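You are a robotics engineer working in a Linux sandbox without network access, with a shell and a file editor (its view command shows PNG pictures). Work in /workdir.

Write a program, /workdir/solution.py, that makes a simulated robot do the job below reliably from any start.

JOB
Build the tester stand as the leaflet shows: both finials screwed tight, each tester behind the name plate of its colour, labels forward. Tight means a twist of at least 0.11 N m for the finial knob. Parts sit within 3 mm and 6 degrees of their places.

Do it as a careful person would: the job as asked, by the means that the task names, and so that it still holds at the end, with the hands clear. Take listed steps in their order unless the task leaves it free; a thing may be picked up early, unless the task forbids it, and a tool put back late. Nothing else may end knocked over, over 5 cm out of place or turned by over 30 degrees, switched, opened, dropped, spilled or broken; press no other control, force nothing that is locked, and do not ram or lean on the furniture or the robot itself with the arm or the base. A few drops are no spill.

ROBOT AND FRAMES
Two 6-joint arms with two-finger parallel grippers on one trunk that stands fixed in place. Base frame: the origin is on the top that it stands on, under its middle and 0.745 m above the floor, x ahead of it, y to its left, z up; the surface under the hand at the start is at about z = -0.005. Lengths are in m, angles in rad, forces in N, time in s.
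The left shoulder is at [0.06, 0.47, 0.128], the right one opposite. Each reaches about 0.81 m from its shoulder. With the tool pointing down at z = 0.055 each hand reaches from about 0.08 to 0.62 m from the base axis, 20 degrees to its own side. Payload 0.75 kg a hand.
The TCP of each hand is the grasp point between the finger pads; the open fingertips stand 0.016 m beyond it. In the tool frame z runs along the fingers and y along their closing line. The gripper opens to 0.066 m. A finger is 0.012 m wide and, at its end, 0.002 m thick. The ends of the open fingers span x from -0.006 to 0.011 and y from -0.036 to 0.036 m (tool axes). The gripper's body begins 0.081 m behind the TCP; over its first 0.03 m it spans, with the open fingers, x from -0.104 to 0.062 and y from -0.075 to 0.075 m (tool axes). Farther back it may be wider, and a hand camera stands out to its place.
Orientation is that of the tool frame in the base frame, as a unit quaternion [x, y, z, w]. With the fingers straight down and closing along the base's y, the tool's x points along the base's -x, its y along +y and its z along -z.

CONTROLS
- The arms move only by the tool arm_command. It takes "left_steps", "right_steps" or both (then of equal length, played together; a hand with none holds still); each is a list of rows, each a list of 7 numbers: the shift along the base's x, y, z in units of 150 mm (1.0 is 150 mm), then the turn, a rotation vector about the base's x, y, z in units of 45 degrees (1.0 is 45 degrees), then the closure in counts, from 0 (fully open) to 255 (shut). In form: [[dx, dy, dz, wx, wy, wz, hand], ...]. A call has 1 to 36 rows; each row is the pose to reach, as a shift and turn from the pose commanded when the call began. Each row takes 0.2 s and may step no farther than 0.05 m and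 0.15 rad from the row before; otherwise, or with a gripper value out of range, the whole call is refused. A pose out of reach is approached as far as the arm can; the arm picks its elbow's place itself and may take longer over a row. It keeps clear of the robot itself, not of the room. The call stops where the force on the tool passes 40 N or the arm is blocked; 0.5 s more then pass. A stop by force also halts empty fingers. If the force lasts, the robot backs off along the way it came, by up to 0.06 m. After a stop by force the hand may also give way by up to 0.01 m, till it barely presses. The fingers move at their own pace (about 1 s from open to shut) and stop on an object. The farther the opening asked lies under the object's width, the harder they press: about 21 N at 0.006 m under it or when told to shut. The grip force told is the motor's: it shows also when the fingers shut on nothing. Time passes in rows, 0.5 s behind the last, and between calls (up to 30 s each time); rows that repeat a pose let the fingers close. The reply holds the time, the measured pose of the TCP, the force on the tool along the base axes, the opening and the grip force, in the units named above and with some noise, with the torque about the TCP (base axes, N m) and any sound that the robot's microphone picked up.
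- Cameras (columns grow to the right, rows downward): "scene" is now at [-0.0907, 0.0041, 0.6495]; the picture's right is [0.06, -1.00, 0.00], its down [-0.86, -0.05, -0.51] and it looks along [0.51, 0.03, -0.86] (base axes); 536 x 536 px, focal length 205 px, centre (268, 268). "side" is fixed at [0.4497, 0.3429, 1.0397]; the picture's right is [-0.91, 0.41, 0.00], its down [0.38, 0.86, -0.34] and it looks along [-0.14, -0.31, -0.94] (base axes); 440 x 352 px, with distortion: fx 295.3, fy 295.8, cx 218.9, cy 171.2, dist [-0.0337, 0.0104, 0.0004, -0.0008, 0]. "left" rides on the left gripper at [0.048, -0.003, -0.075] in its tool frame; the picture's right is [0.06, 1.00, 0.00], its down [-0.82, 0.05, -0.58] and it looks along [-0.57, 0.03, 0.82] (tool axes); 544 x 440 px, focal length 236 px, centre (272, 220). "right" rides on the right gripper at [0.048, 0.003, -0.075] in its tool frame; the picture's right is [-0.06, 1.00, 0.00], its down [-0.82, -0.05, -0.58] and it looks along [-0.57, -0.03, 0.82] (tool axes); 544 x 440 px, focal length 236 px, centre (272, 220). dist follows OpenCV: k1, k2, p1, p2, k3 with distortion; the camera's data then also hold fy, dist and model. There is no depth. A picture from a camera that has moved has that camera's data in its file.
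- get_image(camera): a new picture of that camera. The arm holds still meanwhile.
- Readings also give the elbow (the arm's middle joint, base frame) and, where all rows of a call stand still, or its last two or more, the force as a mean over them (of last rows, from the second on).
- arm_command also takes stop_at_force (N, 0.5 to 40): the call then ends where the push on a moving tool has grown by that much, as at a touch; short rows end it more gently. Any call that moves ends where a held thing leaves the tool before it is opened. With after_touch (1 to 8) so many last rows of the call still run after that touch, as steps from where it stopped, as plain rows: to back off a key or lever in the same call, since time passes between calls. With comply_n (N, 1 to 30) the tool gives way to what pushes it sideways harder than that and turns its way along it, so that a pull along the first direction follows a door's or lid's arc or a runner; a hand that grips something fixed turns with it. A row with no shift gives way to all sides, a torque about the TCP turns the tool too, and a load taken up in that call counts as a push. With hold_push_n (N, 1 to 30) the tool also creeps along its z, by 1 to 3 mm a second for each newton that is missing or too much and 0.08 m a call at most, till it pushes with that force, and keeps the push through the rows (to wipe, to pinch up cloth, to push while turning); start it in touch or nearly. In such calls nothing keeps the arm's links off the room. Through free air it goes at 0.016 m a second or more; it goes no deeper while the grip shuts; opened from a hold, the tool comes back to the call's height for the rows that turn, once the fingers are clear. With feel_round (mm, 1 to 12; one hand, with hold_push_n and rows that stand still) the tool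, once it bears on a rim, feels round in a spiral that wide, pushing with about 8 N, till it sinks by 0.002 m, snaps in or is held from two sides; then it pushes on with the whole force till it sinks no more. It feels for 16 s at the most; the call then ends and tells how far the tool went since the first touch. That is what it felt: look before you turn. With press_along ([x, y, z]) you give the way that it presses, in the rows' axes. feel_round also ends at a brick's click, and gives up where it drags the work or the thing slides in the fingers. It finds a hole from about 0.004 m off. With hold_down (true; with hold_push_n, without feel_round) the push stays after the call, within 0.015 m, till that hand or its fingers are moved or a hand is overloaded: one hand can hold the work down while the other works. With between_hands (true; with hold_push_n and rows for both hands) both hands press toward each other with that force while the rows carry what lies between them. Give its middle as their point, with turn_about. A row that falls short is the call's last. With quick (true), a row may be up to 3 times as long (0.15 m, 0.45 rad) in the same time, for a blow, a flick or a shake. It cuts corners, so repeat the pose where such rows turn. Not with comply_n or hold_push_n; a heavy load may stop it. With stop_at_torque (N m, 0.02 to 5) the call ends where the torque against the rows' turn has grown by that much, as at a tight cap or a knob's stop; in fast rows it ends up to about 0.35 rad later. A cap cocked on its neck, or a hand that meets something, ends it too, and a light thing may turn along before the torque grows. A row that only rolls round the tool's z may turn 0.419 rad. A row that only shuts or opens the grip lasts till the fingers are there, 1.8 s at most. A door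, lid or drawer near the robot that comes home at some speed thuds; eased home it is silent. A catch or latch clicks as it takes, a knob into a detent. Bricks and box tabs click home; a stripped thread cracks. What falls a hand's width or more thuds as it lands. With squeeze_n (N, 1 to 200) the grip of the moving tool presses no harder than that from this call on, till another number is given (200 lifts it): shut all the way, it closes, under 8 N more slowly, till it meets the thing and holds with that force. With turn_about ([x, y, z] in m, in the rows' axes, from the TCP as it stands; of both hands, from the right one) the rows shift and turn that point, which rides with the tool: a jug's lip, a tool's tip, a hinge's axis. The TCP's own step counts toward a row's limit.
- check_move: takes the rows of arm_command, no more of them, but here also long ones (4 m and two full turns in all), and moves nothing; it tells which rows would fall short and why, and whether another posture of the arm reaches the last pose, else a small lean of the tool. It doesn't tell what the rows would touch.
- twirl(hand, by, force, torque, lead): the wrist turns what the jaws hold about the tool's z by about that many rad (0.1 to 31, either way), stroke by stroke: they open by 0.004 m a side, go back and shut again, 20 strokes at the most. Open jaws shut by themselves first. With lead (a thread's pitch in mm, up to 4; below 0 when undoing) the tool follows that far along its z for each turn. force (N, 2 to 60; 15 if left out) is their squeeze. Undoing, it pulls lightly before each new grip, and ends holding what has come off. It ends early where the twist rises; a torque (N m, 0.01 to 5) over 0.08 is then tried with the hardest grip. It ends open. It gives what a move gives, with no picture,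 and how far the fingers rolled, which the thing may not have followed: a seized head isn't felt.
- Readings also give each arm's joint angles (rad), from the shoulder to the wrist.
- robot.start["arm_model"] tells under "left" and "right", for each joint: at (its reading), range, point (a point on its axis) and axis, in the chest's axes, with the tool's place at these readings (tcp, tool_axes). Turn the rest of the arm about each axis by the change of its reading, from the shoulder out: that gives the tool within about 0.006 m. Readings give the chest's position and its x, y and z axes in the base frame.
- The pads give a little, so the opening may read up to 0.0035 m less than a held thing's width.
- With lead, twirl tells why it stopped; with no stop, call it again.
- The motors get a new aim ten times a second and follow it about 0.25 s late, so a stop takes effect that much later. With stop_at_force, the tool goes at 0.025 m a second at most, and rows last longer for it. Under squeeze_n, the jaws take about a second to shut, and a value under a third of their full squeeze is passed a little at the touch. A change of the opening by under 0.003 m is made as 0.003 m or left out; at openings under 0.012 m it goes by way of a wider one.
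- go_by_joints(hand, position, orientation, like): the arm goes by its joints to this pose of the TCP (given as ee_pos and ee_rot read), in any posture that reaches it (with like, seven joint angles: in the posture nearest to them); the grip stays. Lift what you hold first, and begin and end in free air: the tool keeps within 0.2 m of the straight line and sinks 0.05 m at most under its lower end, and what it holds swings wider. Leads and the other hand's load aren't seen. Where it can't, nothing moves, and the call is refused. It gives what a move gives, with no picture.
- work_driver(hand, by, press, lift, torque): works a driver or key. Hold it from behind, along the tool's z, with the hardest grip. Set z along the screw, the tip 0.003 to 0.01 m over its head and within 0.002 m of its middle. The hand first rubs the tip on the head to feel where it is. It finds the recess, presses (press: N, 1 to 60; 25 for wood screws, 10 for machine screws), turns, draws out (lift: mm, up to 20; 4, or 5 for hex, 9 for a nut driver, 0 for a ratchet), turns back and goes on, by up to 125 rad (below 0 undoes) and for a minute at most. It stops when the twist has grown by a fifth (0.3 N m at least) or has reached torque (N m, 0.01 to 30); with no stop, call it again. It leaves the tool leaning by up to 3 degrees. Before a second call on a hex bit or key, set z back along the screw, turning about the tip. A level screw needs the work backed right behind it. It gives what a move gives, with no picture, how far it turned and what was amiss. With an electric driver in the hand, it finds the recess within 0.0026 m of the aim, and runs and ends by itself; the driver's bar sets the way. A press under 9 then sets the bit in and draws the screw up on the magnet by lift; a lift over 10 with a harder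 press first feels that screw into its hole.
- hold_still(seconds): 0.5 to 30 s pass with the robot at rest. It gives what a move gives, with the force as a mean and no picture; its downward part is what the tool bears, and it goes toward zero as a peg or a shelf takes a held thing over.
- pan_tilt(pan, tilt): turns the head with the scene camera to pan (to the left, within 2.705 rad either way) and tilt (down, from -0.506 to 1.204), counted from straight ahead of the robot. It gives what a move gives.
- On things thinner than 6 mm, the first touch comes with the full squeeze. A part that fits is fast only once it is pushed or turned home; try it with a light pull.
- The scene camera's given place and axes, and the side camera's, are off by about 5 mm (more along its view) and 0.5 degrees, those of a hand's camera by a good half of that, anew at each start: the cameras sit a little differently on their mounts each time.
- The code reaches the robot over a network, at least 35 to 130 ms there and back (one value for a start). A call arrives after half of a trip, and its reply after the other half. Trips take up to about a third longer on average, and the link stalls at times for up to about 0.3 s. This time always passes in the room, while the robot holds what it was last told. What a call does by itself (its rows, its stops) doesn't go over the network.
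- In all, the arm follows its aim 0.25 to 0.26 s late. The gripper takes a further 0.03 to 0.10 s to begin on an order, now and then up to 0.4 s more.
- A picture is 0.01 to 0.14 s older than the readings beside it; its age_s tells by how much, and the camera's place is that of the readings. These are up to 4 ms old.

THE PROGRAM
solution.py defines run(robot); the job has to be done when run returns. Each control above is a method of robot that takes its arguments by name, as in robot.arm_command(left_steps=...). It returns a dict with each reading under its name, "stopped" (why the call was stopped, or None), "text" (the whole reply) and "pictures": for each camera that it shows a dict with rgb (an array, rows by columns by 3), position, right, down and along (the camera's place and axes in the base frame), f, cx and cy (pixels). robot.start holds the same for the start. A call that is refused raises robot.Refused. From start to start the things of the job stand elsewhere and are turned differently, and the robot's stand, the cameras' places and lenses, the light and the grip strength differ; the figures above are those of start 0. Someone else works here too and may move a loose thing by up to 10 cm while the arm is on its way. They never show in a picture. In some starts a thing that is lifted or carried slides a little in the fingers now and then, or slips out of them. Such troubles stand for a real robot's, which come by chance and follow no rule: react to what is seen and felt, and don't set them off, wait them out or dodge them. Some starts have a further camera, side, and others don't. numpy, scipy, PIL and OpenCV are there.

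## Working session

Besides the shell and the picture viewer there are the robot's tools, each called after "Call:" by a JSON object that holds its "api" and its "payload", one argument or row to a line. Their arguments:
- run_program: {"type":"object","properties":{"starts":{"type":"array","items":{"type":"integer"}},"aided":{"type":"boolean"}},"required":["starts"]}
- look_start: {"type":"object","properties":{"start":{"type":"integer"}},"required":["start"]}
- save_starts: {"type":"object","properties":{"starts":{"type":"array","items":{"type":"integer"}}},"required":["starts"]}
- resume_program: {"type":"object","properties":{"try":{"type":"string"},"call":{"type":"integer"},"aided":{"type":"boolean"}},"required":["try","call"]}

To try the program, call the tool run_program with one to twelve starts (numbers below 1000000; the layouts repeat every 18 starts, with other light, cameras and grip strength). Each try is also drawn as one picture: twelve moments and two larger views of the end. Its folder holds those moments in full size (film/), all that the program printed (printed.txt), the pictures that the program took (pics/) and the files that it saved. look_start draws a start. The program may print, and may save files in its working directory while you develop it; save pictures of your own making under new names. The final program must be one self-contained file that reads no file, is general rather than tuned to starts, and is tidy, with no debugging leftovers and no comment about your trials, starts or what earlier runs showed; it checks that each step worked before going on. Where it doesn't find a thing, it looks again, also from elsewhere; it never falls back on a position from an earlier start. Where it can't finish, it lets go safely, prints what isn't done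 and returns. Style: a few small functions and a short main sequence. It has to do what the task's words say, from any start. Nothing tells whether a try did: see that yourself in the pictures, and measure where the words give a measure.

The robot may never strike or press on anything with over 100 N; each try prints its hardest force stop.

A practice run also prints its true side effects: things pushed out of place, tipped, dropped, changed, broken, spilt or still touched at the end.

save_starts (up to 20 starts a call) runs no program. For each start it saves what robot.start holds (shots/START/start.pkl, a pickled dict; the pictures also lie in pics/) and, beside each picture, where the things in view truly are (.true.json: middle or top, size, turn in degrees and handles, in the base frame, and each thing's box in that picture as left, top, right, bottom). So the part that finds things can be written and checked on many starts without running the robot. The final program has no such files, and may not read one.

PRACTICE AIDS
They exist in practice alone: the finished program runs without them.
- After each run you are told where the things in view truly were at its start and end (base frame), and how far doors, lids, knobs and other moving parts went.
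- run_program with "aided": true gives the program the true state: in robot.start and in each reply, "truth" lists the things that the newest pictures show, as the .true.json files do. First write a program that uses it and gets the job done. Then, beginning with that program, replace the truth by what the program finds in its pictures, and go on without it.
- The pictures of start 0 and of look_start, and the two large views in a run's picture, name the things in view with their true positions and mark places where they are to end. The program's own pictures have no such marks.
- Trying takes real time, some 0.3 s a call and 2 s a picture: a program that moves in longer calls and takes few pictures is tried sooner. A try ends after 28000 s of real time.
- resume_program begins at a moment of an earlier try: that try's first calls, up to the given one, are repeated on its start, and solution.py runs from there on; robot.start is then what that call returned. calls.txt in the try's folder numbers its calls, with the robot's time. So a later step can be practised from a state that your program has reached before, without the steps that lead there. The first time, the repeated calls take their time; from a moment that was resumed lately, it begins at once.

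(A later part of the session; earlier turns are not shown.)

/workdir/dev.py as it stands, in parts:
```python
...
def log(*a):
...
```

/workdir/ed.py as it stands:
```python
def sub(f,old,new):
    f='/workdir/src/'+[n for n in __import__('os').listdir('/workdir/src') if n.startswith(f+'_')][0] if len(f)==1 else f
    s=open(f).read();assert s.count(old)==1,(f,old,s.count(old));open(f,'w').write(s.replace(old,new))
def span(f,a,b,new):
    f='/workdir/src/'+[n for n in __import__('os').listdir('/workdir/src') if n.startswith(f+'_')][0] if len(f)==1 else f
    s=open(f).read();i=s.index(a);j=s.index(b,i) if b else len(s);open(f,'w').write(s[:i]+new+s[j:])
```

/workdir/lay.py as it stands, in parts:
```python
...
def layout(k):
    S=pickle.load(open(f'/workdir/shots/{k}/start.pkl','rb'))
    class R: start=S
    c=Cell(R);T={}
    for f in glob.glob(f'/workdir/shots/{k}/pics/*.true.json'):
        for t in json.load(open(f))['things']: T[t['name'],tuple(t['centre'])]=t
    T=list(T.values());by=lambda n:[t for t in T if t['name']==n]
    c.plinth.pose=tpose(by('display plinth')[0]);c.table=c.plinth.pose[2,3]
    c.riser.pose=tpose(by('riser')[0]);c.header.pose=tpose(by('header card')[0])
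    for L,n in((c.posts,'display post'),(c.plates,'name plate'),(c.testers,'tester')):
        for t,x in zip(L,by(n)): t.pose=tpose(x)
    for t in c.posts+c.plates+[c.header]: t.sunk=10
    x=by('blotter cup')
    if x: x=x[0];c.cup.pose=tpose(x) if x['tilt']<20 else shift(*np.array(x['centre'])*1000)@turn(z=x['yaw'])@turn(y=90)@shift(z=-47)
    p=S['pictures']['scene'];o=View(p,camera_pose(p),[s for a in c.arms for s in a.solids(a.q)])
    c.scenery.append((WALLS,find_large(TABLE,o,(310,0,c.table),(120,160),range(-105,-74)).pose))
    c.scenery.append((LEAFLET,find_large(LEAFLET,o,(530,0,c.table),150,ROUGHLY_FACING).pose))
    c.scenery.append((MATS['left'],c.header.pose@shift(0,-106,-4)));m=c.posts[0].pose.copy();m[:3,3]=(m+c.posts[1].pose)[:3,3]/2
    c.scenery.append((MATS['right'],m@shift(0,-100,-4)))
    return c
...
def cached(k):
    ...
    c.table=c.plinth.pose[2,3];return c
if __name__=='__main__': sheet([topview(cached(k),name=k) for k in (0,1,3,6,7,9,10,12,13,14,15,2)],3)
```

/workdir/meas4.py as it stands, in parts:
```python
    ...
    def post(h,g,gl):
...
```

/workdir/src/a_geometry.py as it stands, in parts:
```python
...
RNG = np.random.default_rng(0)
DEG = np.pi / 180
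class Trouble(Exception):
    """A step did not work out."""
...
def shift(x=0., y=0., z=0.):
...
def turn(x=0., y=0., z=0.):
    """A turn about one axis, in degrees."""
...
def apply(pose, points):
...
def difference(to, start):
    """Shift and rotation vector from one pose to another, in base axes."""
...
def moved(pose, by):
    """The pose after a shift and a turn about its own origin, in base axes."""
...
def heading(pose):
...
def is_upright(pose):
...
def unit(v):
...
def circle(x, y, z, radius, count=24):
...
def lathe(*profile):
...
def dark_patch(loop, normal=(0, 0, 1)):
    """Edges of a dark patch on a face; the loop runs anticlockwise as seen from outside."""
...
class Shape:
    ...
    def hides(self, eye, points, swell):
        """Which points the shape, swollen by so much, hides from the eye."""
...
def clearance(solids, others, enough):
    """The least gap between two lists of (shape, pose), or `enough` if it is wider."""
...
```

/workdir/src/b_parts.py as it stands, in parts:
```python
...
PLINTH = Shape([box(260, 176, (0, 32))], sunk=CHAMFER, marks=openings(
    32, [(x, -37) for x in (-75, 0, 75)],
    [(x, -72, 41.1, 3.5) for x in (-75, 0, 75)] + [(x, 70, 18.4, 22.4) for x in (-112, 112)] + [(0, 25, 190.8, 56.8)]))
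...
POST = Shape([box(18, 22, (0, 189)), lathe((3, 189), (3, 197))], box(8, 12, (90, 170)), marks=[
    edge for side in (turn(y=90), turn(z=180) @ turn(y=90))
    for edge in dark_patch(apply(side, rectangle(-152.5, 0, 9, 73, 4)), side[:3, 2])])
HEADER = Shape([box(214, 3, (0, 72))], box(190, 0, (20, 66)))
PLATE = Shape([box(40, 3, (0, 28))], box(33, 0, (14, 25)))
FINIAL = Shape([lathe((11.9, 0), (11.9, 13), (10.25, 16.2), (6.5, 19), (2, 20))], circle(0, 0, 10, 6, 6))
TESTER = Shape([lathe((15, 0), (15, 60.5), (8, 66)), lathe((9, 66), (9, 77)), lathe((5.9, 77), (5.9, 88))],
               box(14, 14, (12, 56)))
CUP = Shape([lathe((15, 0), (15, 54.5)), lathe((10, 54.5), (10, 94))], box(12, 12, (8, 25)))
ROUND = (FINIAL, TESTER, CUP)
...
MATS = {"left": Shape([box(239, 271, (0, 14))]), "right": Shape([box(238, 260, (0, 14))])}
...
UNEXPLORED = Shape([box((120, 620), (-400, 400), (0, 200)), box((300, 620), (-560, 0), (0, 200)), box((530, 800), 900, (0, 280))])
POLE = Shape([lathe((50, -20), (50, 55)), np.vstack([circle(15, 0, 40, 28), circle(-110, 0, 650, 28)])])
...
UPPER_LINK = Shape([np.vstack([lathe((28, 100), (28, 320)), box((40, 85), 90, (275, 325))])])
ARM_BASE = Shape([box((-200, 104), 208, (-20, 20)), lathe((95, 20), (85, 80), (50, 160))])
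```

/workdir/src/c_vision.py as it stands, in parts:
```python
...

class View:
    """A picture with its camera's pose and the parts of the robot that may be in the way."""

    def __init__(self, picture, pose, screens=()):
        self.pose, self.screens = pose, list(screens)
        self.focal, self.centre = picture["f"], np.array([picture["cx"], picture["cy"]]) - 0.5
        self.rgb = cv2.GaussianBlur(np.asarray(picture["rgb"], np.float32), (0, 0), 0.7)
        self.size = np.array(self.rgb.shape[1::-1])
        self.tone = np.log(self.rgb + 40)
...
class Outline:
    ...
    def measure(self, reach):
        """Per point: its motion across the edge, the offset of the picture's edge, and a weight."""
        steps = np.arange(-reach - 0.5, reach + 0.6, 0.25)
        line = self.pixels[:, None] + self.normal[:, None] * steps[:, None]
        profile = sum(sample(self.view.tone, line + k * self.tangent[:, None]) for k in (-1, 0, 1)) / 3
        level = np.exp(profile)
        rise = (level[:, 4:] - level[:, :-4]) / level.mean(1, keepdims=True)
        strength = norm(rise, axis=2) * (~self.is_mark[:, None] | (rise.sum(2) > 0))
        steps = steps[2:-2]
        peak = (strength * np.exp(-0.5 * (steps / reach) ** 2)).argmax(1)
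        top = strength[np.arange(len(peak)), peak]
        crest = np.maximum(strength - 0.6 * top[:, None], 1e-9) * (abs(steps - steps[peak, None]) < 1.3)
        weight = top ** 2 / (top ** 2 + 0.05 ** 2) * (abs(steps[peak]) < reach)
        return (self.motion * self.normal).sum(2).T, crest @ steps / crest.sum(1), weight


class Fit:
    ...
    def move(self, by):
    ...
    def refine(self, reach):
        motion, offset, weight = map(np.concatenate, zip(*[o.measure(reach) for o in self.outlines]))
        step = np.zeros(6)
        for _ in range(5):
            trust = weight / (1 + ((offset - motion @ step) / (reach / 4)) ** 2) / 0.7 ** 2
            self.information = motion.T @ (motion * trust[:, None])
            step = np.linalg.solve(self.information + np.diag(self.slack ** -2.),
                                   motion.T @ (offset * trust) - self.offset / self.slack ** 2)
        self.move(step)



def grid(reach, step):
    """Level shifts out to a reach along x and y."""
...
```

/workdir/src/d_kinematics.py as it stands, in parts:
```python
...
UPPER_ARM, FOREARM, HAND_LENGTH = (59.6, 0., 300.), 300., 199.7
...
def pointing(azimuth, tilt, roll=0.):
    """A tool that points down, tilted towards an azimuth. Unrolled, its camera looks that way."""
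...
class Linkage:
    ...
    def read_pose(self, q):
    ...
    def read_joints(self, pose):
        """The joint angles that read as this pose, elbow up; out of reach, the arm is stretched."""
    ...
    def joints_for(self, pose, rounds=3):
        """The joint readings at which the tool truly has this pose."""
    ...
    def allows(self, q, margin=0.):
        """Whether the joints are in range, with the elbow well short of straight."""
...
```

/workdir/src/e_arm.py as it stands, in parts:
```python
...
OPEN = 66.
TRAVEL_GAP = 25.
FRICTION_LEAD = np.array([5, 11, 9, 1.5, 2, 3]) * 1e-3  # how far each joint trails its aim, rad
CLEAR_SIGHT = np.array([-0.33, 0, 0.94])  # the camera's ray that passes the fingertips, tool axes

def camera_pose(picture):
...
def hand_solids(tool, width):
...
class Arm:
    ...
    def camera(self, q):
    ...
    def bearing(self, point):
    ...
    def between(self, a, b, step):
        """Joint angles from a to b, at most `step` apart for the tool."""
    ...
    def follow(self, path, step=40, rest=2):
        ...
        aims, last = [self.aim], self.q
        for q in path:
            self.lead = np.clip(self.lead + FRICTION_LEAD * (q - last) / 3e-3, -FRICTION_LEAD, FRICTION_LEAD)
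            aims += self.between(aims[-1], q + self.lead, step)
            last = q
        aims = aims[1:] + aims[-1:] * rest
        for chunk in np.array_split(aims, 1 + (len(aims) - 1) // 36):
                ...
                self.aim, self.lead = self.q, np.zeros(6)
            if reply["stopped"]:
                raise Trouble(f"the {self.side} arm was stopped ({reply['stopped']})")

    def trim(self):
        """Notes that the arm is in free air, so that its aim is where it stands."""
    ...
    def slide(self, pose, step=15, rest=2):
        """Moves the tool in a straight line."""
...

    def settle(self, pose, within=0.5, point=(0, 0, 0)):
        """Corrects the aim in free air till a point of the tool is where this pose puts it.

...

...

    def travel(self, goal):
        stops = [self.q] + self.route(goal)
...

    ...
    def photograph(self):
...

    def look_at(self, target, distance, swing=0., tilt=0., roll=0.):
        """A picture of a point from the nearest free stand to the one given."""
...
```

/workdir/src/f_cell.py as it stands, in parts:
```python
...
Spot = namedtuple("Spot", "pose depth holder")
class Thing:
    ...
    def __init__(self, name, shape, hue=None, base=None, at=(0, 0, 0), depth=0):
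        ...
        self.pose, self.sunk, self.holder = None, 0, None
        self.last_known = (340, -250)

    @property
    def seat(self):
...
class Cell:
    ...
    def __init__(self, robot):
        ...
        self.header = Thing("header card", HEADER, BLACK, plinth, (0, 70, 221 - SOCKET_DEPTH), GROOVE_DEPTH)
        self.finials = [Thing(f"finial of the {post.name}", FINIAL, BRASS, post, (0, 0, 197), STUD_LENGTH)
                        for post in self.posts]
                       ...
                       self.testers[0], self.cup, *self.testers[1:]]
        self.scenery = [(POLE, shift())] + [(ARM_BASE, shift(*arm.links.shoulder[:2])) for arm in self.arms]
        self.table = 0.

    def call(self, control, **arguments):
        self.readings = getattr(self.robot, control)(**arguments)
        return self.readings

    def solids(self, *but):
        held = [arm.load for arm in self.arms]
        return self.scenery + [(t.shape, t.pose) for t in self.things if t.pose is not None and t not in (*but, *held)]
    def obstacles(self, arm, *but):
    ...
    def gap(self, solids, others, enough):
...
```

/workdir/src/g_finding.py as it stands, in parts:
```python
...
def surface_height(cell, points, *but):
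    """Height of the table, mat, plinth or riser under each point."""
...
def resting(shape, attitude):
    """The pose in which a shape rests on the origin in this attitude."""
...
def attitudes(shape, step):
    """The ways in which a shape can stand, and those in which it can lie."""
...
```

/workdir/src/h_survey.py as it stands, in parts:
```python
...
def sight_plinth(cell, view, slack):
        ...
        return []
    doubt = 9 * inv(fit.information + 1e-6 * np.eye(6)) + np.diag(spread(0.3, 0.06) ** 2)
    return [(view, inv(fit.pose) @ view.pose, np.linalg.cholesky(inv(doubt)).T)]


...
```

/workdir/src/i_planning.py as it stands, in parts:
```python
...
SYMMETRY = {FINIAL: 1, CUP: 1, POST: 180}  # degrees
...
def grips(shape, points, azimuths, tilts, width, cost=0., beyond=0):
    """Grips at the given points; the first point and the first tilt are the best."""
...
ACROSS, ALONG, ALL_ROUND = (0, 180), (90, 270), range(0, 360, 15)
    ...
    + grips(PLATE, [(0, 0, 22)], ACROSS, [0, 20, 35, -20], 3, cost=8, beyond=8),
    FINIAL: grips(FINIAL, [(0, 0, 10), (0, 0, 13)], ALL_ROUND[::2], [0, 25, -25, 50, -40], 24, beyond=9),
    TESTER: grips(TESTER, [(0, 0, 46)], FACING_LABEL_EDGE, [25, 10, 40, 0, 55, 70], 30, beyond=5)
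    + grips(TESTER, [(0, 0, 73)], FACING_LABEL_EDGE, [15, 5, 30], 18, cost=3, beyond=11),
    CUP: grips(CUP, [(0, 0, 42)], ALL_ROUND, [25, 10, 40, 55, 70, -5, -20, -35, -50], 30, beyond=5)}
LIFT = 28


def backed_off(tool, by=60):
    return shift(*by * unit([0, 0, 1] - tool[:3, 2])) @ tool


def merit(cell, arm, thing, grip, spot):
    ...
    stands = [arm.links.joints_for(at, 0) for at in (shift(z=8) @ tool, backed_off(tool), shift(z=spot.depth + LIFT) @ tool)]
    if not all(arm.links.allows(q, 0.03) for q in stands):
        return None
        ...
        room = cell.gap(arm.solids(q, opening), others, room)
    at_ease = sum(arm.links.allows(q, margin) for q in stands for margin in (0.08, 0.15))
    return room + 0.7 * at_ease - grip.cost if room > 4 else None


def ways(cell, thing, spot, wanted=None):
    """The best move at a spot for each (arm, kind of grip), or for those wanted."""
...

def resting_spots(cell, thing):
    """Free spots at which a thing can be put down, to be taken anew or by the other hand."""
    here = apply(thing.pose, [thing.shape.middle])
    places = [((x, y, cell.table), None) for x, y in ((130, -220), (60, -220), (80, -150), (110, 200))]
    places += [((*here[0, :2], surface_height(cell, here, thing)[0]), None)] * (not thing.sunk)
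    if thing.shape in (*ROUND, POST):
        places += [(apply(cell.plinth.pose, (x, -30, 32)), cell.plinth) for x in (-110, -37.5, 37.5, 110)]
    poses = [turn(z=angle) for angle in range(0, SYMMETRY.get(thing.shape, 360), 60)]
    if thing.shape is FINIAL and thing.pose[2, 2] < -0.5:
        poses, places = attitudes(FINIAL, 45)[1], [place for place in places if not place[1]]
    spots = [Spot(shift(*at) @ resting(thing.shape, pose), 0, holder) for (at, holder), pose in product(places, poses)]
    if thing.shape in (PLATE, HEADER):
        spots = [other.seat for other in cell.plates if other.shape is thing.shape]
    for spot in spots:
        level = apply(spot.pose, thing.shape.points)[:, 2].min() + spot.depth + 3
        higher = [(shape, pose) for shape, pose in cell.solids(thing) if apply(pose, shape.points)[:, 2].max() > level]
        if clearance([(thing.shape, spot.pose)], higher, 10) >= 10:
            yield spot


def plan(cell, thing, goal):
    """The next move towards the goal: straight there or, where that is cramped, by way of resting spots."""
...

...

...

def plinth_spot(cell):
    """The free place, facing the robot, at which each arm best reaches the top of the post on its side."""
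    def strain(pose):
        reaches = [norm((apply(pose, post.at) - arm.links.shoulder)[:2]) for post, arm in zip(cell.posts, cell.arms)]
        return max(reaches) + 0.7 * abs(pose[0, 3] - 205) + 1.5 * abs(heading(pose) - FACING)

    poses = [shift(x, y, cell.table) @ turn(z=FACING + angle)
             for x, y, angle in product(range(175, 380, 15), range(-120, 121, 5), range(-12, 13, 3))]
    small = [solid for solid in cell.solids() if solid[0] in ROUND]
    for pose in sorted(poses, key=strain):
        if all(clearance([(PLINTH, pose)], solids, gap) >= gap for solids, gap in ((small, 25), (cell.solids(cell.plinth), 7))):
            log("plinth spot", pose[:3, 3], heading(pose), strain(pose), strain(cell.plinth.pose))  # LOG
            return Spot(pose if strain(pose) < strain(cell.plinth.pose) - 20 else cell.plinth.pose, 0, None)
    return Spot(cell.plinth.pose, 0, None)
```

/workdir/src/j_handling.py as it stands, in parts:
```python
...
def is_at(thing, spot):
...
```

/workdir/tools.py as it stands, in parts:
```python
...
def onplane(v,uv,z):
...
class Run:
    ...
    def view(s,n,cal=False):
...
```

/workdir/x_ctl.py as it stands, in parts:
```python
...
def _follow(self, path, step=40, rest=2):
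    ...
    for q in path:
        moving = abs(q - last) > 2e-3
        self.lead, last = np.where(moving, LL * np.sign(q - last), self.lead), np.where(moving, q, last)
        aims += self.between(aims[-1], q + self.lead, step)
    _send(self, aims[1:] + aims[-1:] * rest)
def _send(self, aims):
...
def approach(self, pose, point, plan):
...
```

View /workdir/v/a.png

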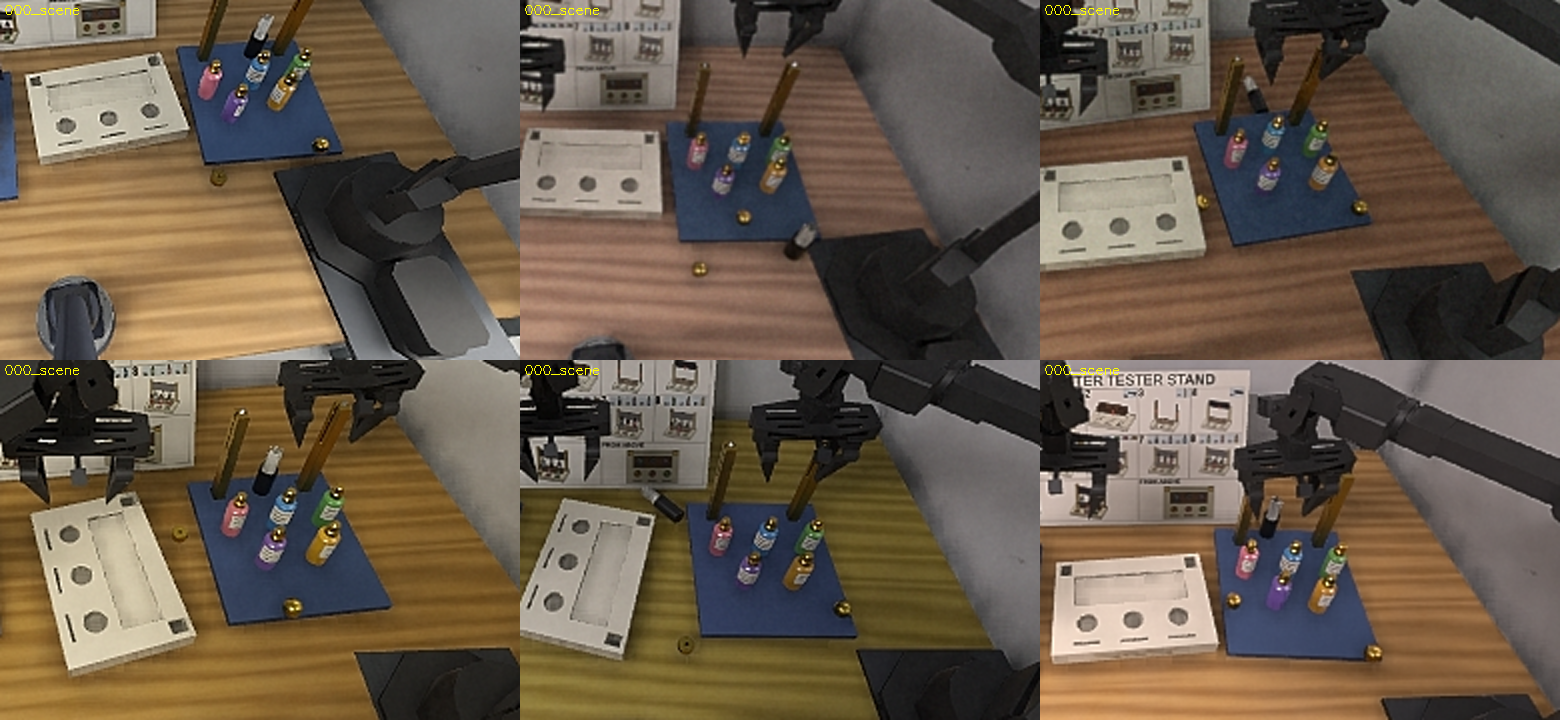

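```bash
cd /workdir && cp -r src src_v1 && python3 - <<'E'
from ed import *
# ---- parts
sub('b','''(6.5, 19), (2, 20))], circle(0, 0, 10, 6, 6))''','''(6.5, 19), (2, 20))], circle(0, 0, 10, 6, 6),
               marks=dark_patch(circle(0, 0, 0, 3, 12)[::-1], (0, 0, -1)))''')
sub('b','lathe((95, 20), (85, 80), (50, 160))','lathe((90, 20), (90, 90), (60, 160))')
# ---- vision
sub('c','''        """Per point: its motion across the edge, the offset of the picture's edge, and a weight."""''',
'''        """Per point: its motion across the edge and the offset of the picture's edge, in units of
        their error, and a weight. Errors along an outline are alike, so it counts for few points."""''')
sub('c','''(abs(steps[peak]) < reach)
        return (self.motion * self.normal).sum(2).T, crest @ steps / crest.sum(1), weight''','''(abs(steps[peak]) < reach) * min(1, 20 / len(peak))
        error = np.hypot(PIXEL_ERROR, MODEL_ERROR * self.view.focal / norm(self.points - self.view.pose[:3, 3], axis=1))
        return ((self.motion * self.normal).sum(2) / error).T, crest @ steps / crest.sum(1) / error, weight''')
sub('c','''trust = weight / (1 + ((offset - motion @ step) / (reach / 4)) ** 2) / 0.7 ** 2''','''trust = weight / (1 + ((offset - motion @ step) / (0.6 * reach)) ** 2)''')
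sub('c','''class View:''','''PIXEL_ERROR, MODEL_ERROR = 0.4, 0.3


class View:''')
sub('h','doubt = 9 * inv(','doubt = inv(')
# ---- arm
sub('e','np.array([5, 11, 9, 1.5, 2, 3])','np.array([5, 11, 7, 1, 1.5, 4])')
sub('e','''            self.lead = np.clip(self.lead + FRICTION_LEAD * (q - last) / 3e-3, -FRICTION_LEAD, FRICTION_LEAD)
            aims += self.between(aims[-1], q + self.lead, step)
            last = q
''','''            moving = abs(q - last) > 2e-3
            self.lead, last = np.where(moving, FRICTION_LEAD * np.sign(q - last), self.lead), np.where(moving, q, last)
            aims += self.between(aims[-1], q + self.lead, step)
''')
sub('e','''            if reply["stopped"]:
                raise Trouble(f"the {self.side} arm was stopped ({reply['stopped']})")''','''                raise Trouble(f"the {self.side} arm did not get there ({reply['stopped'] or 'out of reach'})")''')
span('e','    def settle(','    def travel(','''    def approach(self, pose, point=(0, 0, 0), way=UP, within=0.6):
        """Comes down along `way` in ever shorter steps, till a point of the tool is where the pose puts it.

        The large joints stick when they reverse, so small misses are made up by leaning the tool.
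        """
        pivot, wrist = pose @ shift(*point), [0, 0, -HAND_LENGTH]
        for wanted in (30, 17, 9, 4, 1.5, 0.5, 0, 0, 0):
            self.trim()
            miss = difference(self.pose @ shift(*point), pivot)
            left = miss[2] / way[2]
            if left < 1.3 and norm(miss[:2]) < within and abs(miss[5]) < 0.7 * within * DEG:
                return
            if wanted < 2 or left > wanted + 3:
                x, y, _ = apply(self.pose, wrist) - apply(pose, wrist) - way * max(left, 0)
                lean = np.array([0, 0, 0, -y, x, 0]) / (apply(pose, wrist)[2] - pivot[2, 3])
                leaning = moved(pivot, lean * (norm(lean) < 0.8 * DEG)) @ inv(shift(*point))
                self.slide(shift(*way * np.clip(left, 0, wanted) + UP * np.clip(left, -1.5, 0)) @ leaning, step=5)

    def route(self, goal):
        """A way to these joint angles that keeps clear of everything, grown from both of its ends."""
        start, others = self.q, self.cell.obstacles(self)
        ends = [(q, self.cell.gap(self.solids(q), others, TRAVEL_GAP) - 2) for q in (start, goal)]

        def is_clear(a, b):
            for q in RNG.permutation(self.between(a, b, 20)):
                needed = min(TRAVEL_GAP - attempt / 30, *[gap + 60 * norm((q - end)[:3]) for end, gap in ends])
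                if self.cell.gap(self.solids(q), others, needed) < needed:
                    return False
            return True

        outward, inward = trees = [[start]], [[goal]]
        pairs = [(outward[0], inward[0])]
        for attempt in range(450):
            for one, other in pairs:
                if is_clear(one[-1], other[-1]):
                    return one[1:] + other[::-1]
            tree, far, wild = trees[attempt % 2], trees[1 - attempt % 2], attempt >= 10
            path, pairs = tree[RNG.integers(len(tree)) if wild else -1], []
            q = path[-1] + (far[0][0] - path[-1]) * RNG.random(6) * (wild and RNG.random() < 0.3)
            hop = 45 * UP + wild * RNG.normal(size=3) * 50
            q = self.links.read_joints(shift(*hop) @ self.links.read_pose(q))
            if self.links.allows(q, 0.11) and is_clear(path[-1], q):
                tree.append(path + [q])
                nearest = min(far, key=lambda other: norm((other[-1] - q) * [3, 3, 3, 1, 1, 0.3]))
                pairs = [(outward[-1], inward[-1]), (nearest, tree[-1]) if attempt % 2 else (tree[-1], nearest)]
        raise Trouble(f"no free way for the {self.side} arm")

''')
sub('e','''CLEAR_SIGHT = np.array([-0.33, 0, 0.94])''','''UP = np.array([0., 0., 1.])
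CLEAR_SIGHT = np.array([-0.33, 0, 0.94])''')
span('e','    def look_at(',None,'''    def look_at(self, points, distance, swing=0., tilt=0., roll=0., avoid=()):
        """A picture of some points, from a free stand near the one given that shows most of them."""
        others, points = self.cell.obstacles(self), np.atleast_2d(points)
        target, self.opening = points.mean(0), OPEN
        for attempt in range(800):
            far, side, lean, spin = [distance, swing, tilt, roll] + RNG.normal(size=4) * [4, 4, 2, 4] * attempt ** 0.5
            tool = pointing(self.bearing(target) + side, lean, spin)
            q = self.links.joints_for(shift(*target - apply(tool, self.mount[:3, 3] + far * CLEAR_SIGHT)) @ tool, 0)
            if self.links.allows(q, 0.1):
                eye, body = self.camera(q)[:3, 3], self.solids(q, OPEN)
                sights = points + 35 * unit(eye - points)
                hidden = np.any([shape.hides(apply(inv(pose), eye), apply(inv(pose), sights), 3)
                                 for shape, pose in others if shape is not UNEXPLORED], axis=0)
                if (hidden.mean() <= attempt / 400 and self.cell.gap(body, others, TRAVEL_GAP) >= TRAVEL_GAP
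                        and clearance(body, avoid, 45) >= 45):
                    self.travel(q)
                    return self.photograph()
        raise Trouble(f"the {self.side} camera cannot get a view")
''')
# ---- cell
sub('f','''        self.last_known = (340, -250)
''','''        self.last_known, self.failed_grips = (340, -250), []
''')
sub('f','''        self.readings = getattr(self.robot, control)(**arguments)
''','''        try:
            self.readings = getattr(self.robot, control)(**arguments)
        except self.robot.Refused as refusal:
            raise Trouble(f"the robot refused a move ({refusal})")
''')
sub('f','''        self.scenery = [(POLE, shift())] + [(ARM_BASE, shift(*arm.links.shoulder[:2])) for arm in self.arms]
        self.table = 0.''','''        self.body = [(POLE, shift())] + [(ARM_BASE, shift(*arm.links.shoulder[:2])) for arm in self.arms]
        self.scenery, self.table = list(self.body), 0.''')
# ---- planning
sub('i','''[0, 25, -25, 50, -40], 24, beyond=9),''','''[0, 25, -25, 50, -40], 24, beyond=9)
    + grips(FINIAL, [(0, 0, 8)], ALL_ROUND[::2], [180, 140, 230], 24, beyond=9)
    + grips(FINIAL, [(0, 0, 8)], ACROSS, [90], 24, beyond=9),''')
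sub('i','''    CUP: grips(CUP, [(0, 0, 42)], ALL_ROUND, [25, 10, 40, 55, 70, -5, -20, -35, -50], 30, beyond=5)}''',
'''    CUP: grips(CUP, [(0, 0, 42)], ALL_ROUND, [25, 10, 40, 55, 70, -5, -20, -35, -50], 30, beyond=5)
    + grips(CUP, [(0, 0, 30)], ACROSS, [90, 115, 135], 30, beyond=5) + grips(CUP, [(0, 0, 30)], ACROSS, [-90, -115], 30, beyond=5)}''')
sub('i','''    return shift(*by * unit([0, 0, 1] - tool[:3, 2])) @ tool''','''    return shift(*by * way_out(tool)) @ tool''')
sub('i','''def backed_off(tool, by=60):''','''def way_out(tool):
    return unit(UP - tool[:3, 2])


def backed_off(tool, by=55):''')
sub('i','''    if not all(arm.links.allows(q, 0.03) for q in stands):''','''    if not all(arm.links.allows(q, margin) for q, margin in zip(stands, (0.1, 0.05, 0.05))):''')
sub('i','''for margin in (0.08, 0.15))
    return room + 0.7 * at_ease - grip.cost if room > 4 else None''','''for margin in (0.13, 0.2))
    crowded = 20 - clearance(hand_solids(tool, width), cell.body, 20)
    failures = sum(side is arm and norm(difference(tool, failed)[3:]) < 0.4 for side, failed in thing.failed_grips)
    return room + at_ease - 2 - grip.cost - 2 * crowded - 8 * failures if room > 4 else None''')
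span('i','def resting_spots','def plan(','''def resting_spots(cell, thing):
    """Free spots at which a thing can be put down, to be taken anew or by the other hand."""
    on_table = [((x, y, cell.table), None) for x, y in ((130, -230), (50, -230), (70, -150), (400, -60), (370, 0), (110, 220))]
    on_plinth = [(apply(cell.plinth.pose, (x, -30, 32)), cell.plinth) for x in (-110, -37.5, 37.5, 110)]
    upright = [turn(z=angle) for angle in range(0, SYMMETRY.get(thing.shape, 360), 60)]
    choices = list(product(on_table + on_plinth * (thing.shape in (*ROUND, POST)), upright))
    if not is_upright(thing.pose):
        choices += product(on_table[:3], attitudes(thing.shape, 45)[1])
    spots = [Spot(shift(*at) @ resting(thing.shape, pose), 0, holder) for (at, holder), pose in choices]
    if thing.shape is TESTER and is_upright(thing.pose):
        spots += [Spot(thing.pose @ pose, thing.sunk, thing.holder) for pose in upright[1:]]
    if thing.shape in (PLATE, HEADER):
        spots = [other.seat for other in cell.plates if other.shape is thing.shape]
    for spot in spots:
        level = apply(spot.pose, thing.shape.points)[:, 2].min() + spot.depth + 3
        higher = [(shape, pose) for shape, pose in cell.solids(thing) if apply(pose, shape.points)[:, 2].max() > level]
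        if clearance([(thing.shape, spot.pose)], higher, 10) >= 10:
            yield spot


''')
span('i','def plinth_spot',None,'''def plinth_spot(cell):
    """Where to slide the plinth in a straight line, so that the hands best reach the tops of its posts."""
    def strain(pose):
        tops = apply(pose, [post.at for post in cell.posts])[:, :2]
        reach = cdist(tops, [arm.links.shoulder[:2] for arm in cell.arms]).min(1).max()
        return reach + 3 * max(0, 165 - cdist(tops, [(-40, 0)]).min()) + 0.7 * abs(pose[0, 3] - 215) + 0.5 * abs(pose[1, 3])

    def room(by):
        plinth = [(PLINTH, shift(*by) @ start)]
        return min(clearance(plinth, others, 9), clearance(plinth, [solid for solid in others if solid[0] in ROUND], 25) / 2.5)

    start, others = cell.plinth.pose, cell.solids(cell.plinth)
    at_first = room((0, 0, 0))
    for by in sorted(grid((200, 100), 5), key=lambda by: strain(shift(*by) @ start)):
        if strain(shift(*by) @ start) > strain(start) - 20:
            break
        if all(room(by * share) >= min(at_first - 1 + 12 * share, 9) for share in np.linspace(1, 0.1, 7)):
            log("plinth spot", by, strain(shift(*by) @ start), strain(start))  # LOG
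            return Spot(shift(*by) @ start, 0, None)
    return Spot(start, 0, None)
''')
E
cat > t7.py <<'E'
# offline dry run of the planner on layouts (truth + rough finial places)
from lay import *
import time,tools
FIN={1:[(174,-265,-1),(201,-452,1)],4:[(290,-140,1),(359,-342,1)],14:[(257,-178,1),(300,-375,1)]}
PIX={2:[(699,269,1),(743,217,1)],5:[(1204,202,1),(1360,208,1)],10:[(179,533,-1),(293,607,1)],15:[(686,645,-1),(843,608,1)],17:[(1234,600,1),(1374,653,1)]}
def prepared(k):
    c=cached(k);m=dict(c.scenery)[MATS['right']]
    F=FIN.get(k) or [(*apply(m,p)[:2],1) for p in((-80,-90,0),(70,-80,0))]
    if k in PIX:
        p=c.readings['pictures']['scene'];v=View(p,camera_pose(p));F=[(*onplane(v,(220+u%520/2,200+w%360/2),c.table+15)[:2],s) for u,w,s in PIX[k]]
    for t,(x,y,s) in zip(c.finials,F): t.pose=shift(x,y,surface_height(c,np.array([[x,y,0.]]))[0])@resting(FINIAL,turn(x=180*(s<0)))
    return c
def dry(c):
    g=plinth_spot(c);c.move(c.plinth,g.pose);res=[f'plinth {g.pose[:2,3].round()} {heading(g.pose):.0f}']
    for t in c.things[1:]:
        if t.pose is None: res.append('MISSING '+t.name);t.pose=t.seat.pose;continue
        out=[]
        for i in range(6):
            g=t.seat
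            if is_at(t,g): break
            try: m=plan(c,t,g)
            except Trouble as e: out.append('FAIL(%d,%d)'%(len(ways(c,t,Spot(t.pose,t.sunk,t.holder))),len(ways(c,t,g))));c.move(t,g.pose);t.holder=g.holder;t.sunk=g.depth;break
            c.move(t,m.spot.pose);t.holder=m.spot.holder;t.sunk=m.spot.depth
            out.append(f"{m.arm.side[0]}{m.grip.tilt}w{m.grip.width}m{m.merit:.0f}"+(">%d,%d"%tuple(m.spot.pose[:2,3]) if m.spot.holder is not t.base or not m.spot.depth else ''))
        if len(out)!=1 or 'FAIL' in out[0] or m.merit<7: res.append(t.name.replace('finial of the','fin')+' '+' '.join(out))
    return res
if __name__=='__main__':
    for k in sys.argv[1:]:
        t0=time.time();print(k,' | '.join(dry(prepared(int(k)))),'%.0fs'%(time.time()-t0),flush=True)
E
export OMP_NUM_THREADS=1; (timeout 570 python3 t7.py 0 3 6 10 > o1.txt 2>&1 &  timeout 570 python3 t7.py 12 14 15 1 > o2.txt 2>&1; wait); cat o1.txt o2.txt
```

```text
0 plinth [223.   2.] 82 | fin right post r0w24m9>370,0 l0w24m13 | blue plate l15w40m10>294,-8 r-15w40m14 | blotter cup r-115w30m11>3,-230 r55w30m13 37s
3 plinth [215.  85.] -151 | fin left post r0w24m8>104,57 l0w24m12 | blue tester r10w30m12>104,57 l30w18m15 | blotter cup r40w30m7 | amber tester r10w30m15>104,57 l25w30m19 101s
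6 plinth [212. -53.] -168 | header card FAIL(40,34) | blotter cup r-35w30m3>130,-229 r25w30m19 36s
10 plinth [212. -57.] -166 | header card FAIL(40,32) | fin left post r140w24m4>57,-237 r-40w24m9>50,-230 r0w24m15 31s
12 plinth [244.  36.] 20 | fin left post r0w24m12>150,-29 l0w24m15 | fin right post r0w24m12>150,-29 l0w24m15 25s
14 plinth [218.  32.] 6 | fin left post r0w24m11>330,13 l0w24m15 | fin right post r-25w24m11>330,13 l0w24m15 | purple plate l30w40m9>225,-39 r-15w40m14 26s
15 plinth [243.  -1.] 166 | header card FAIL(40,40) | fin left post r230w24m5>42,-222 r-40w24m9>70,-150 r0w24m15 | fin right post FAIL(0,2) | blotter cup r-90w30m8>23,-150 r55w30m12>400,-60 l25w30m16 | purple tester r25w30m7 56s
1 plinth [189. -81.] -88 | fin left post r140w24m4>42,-222 r-40w24m8>370,0 l0w24m12 | fin right post r25w24m-4>400,-60 r0w24m15 | purple plate l15w40m9>117,-83 r-15w40m14 | green plate l-15w40m10 r-15w40m15 33s
```

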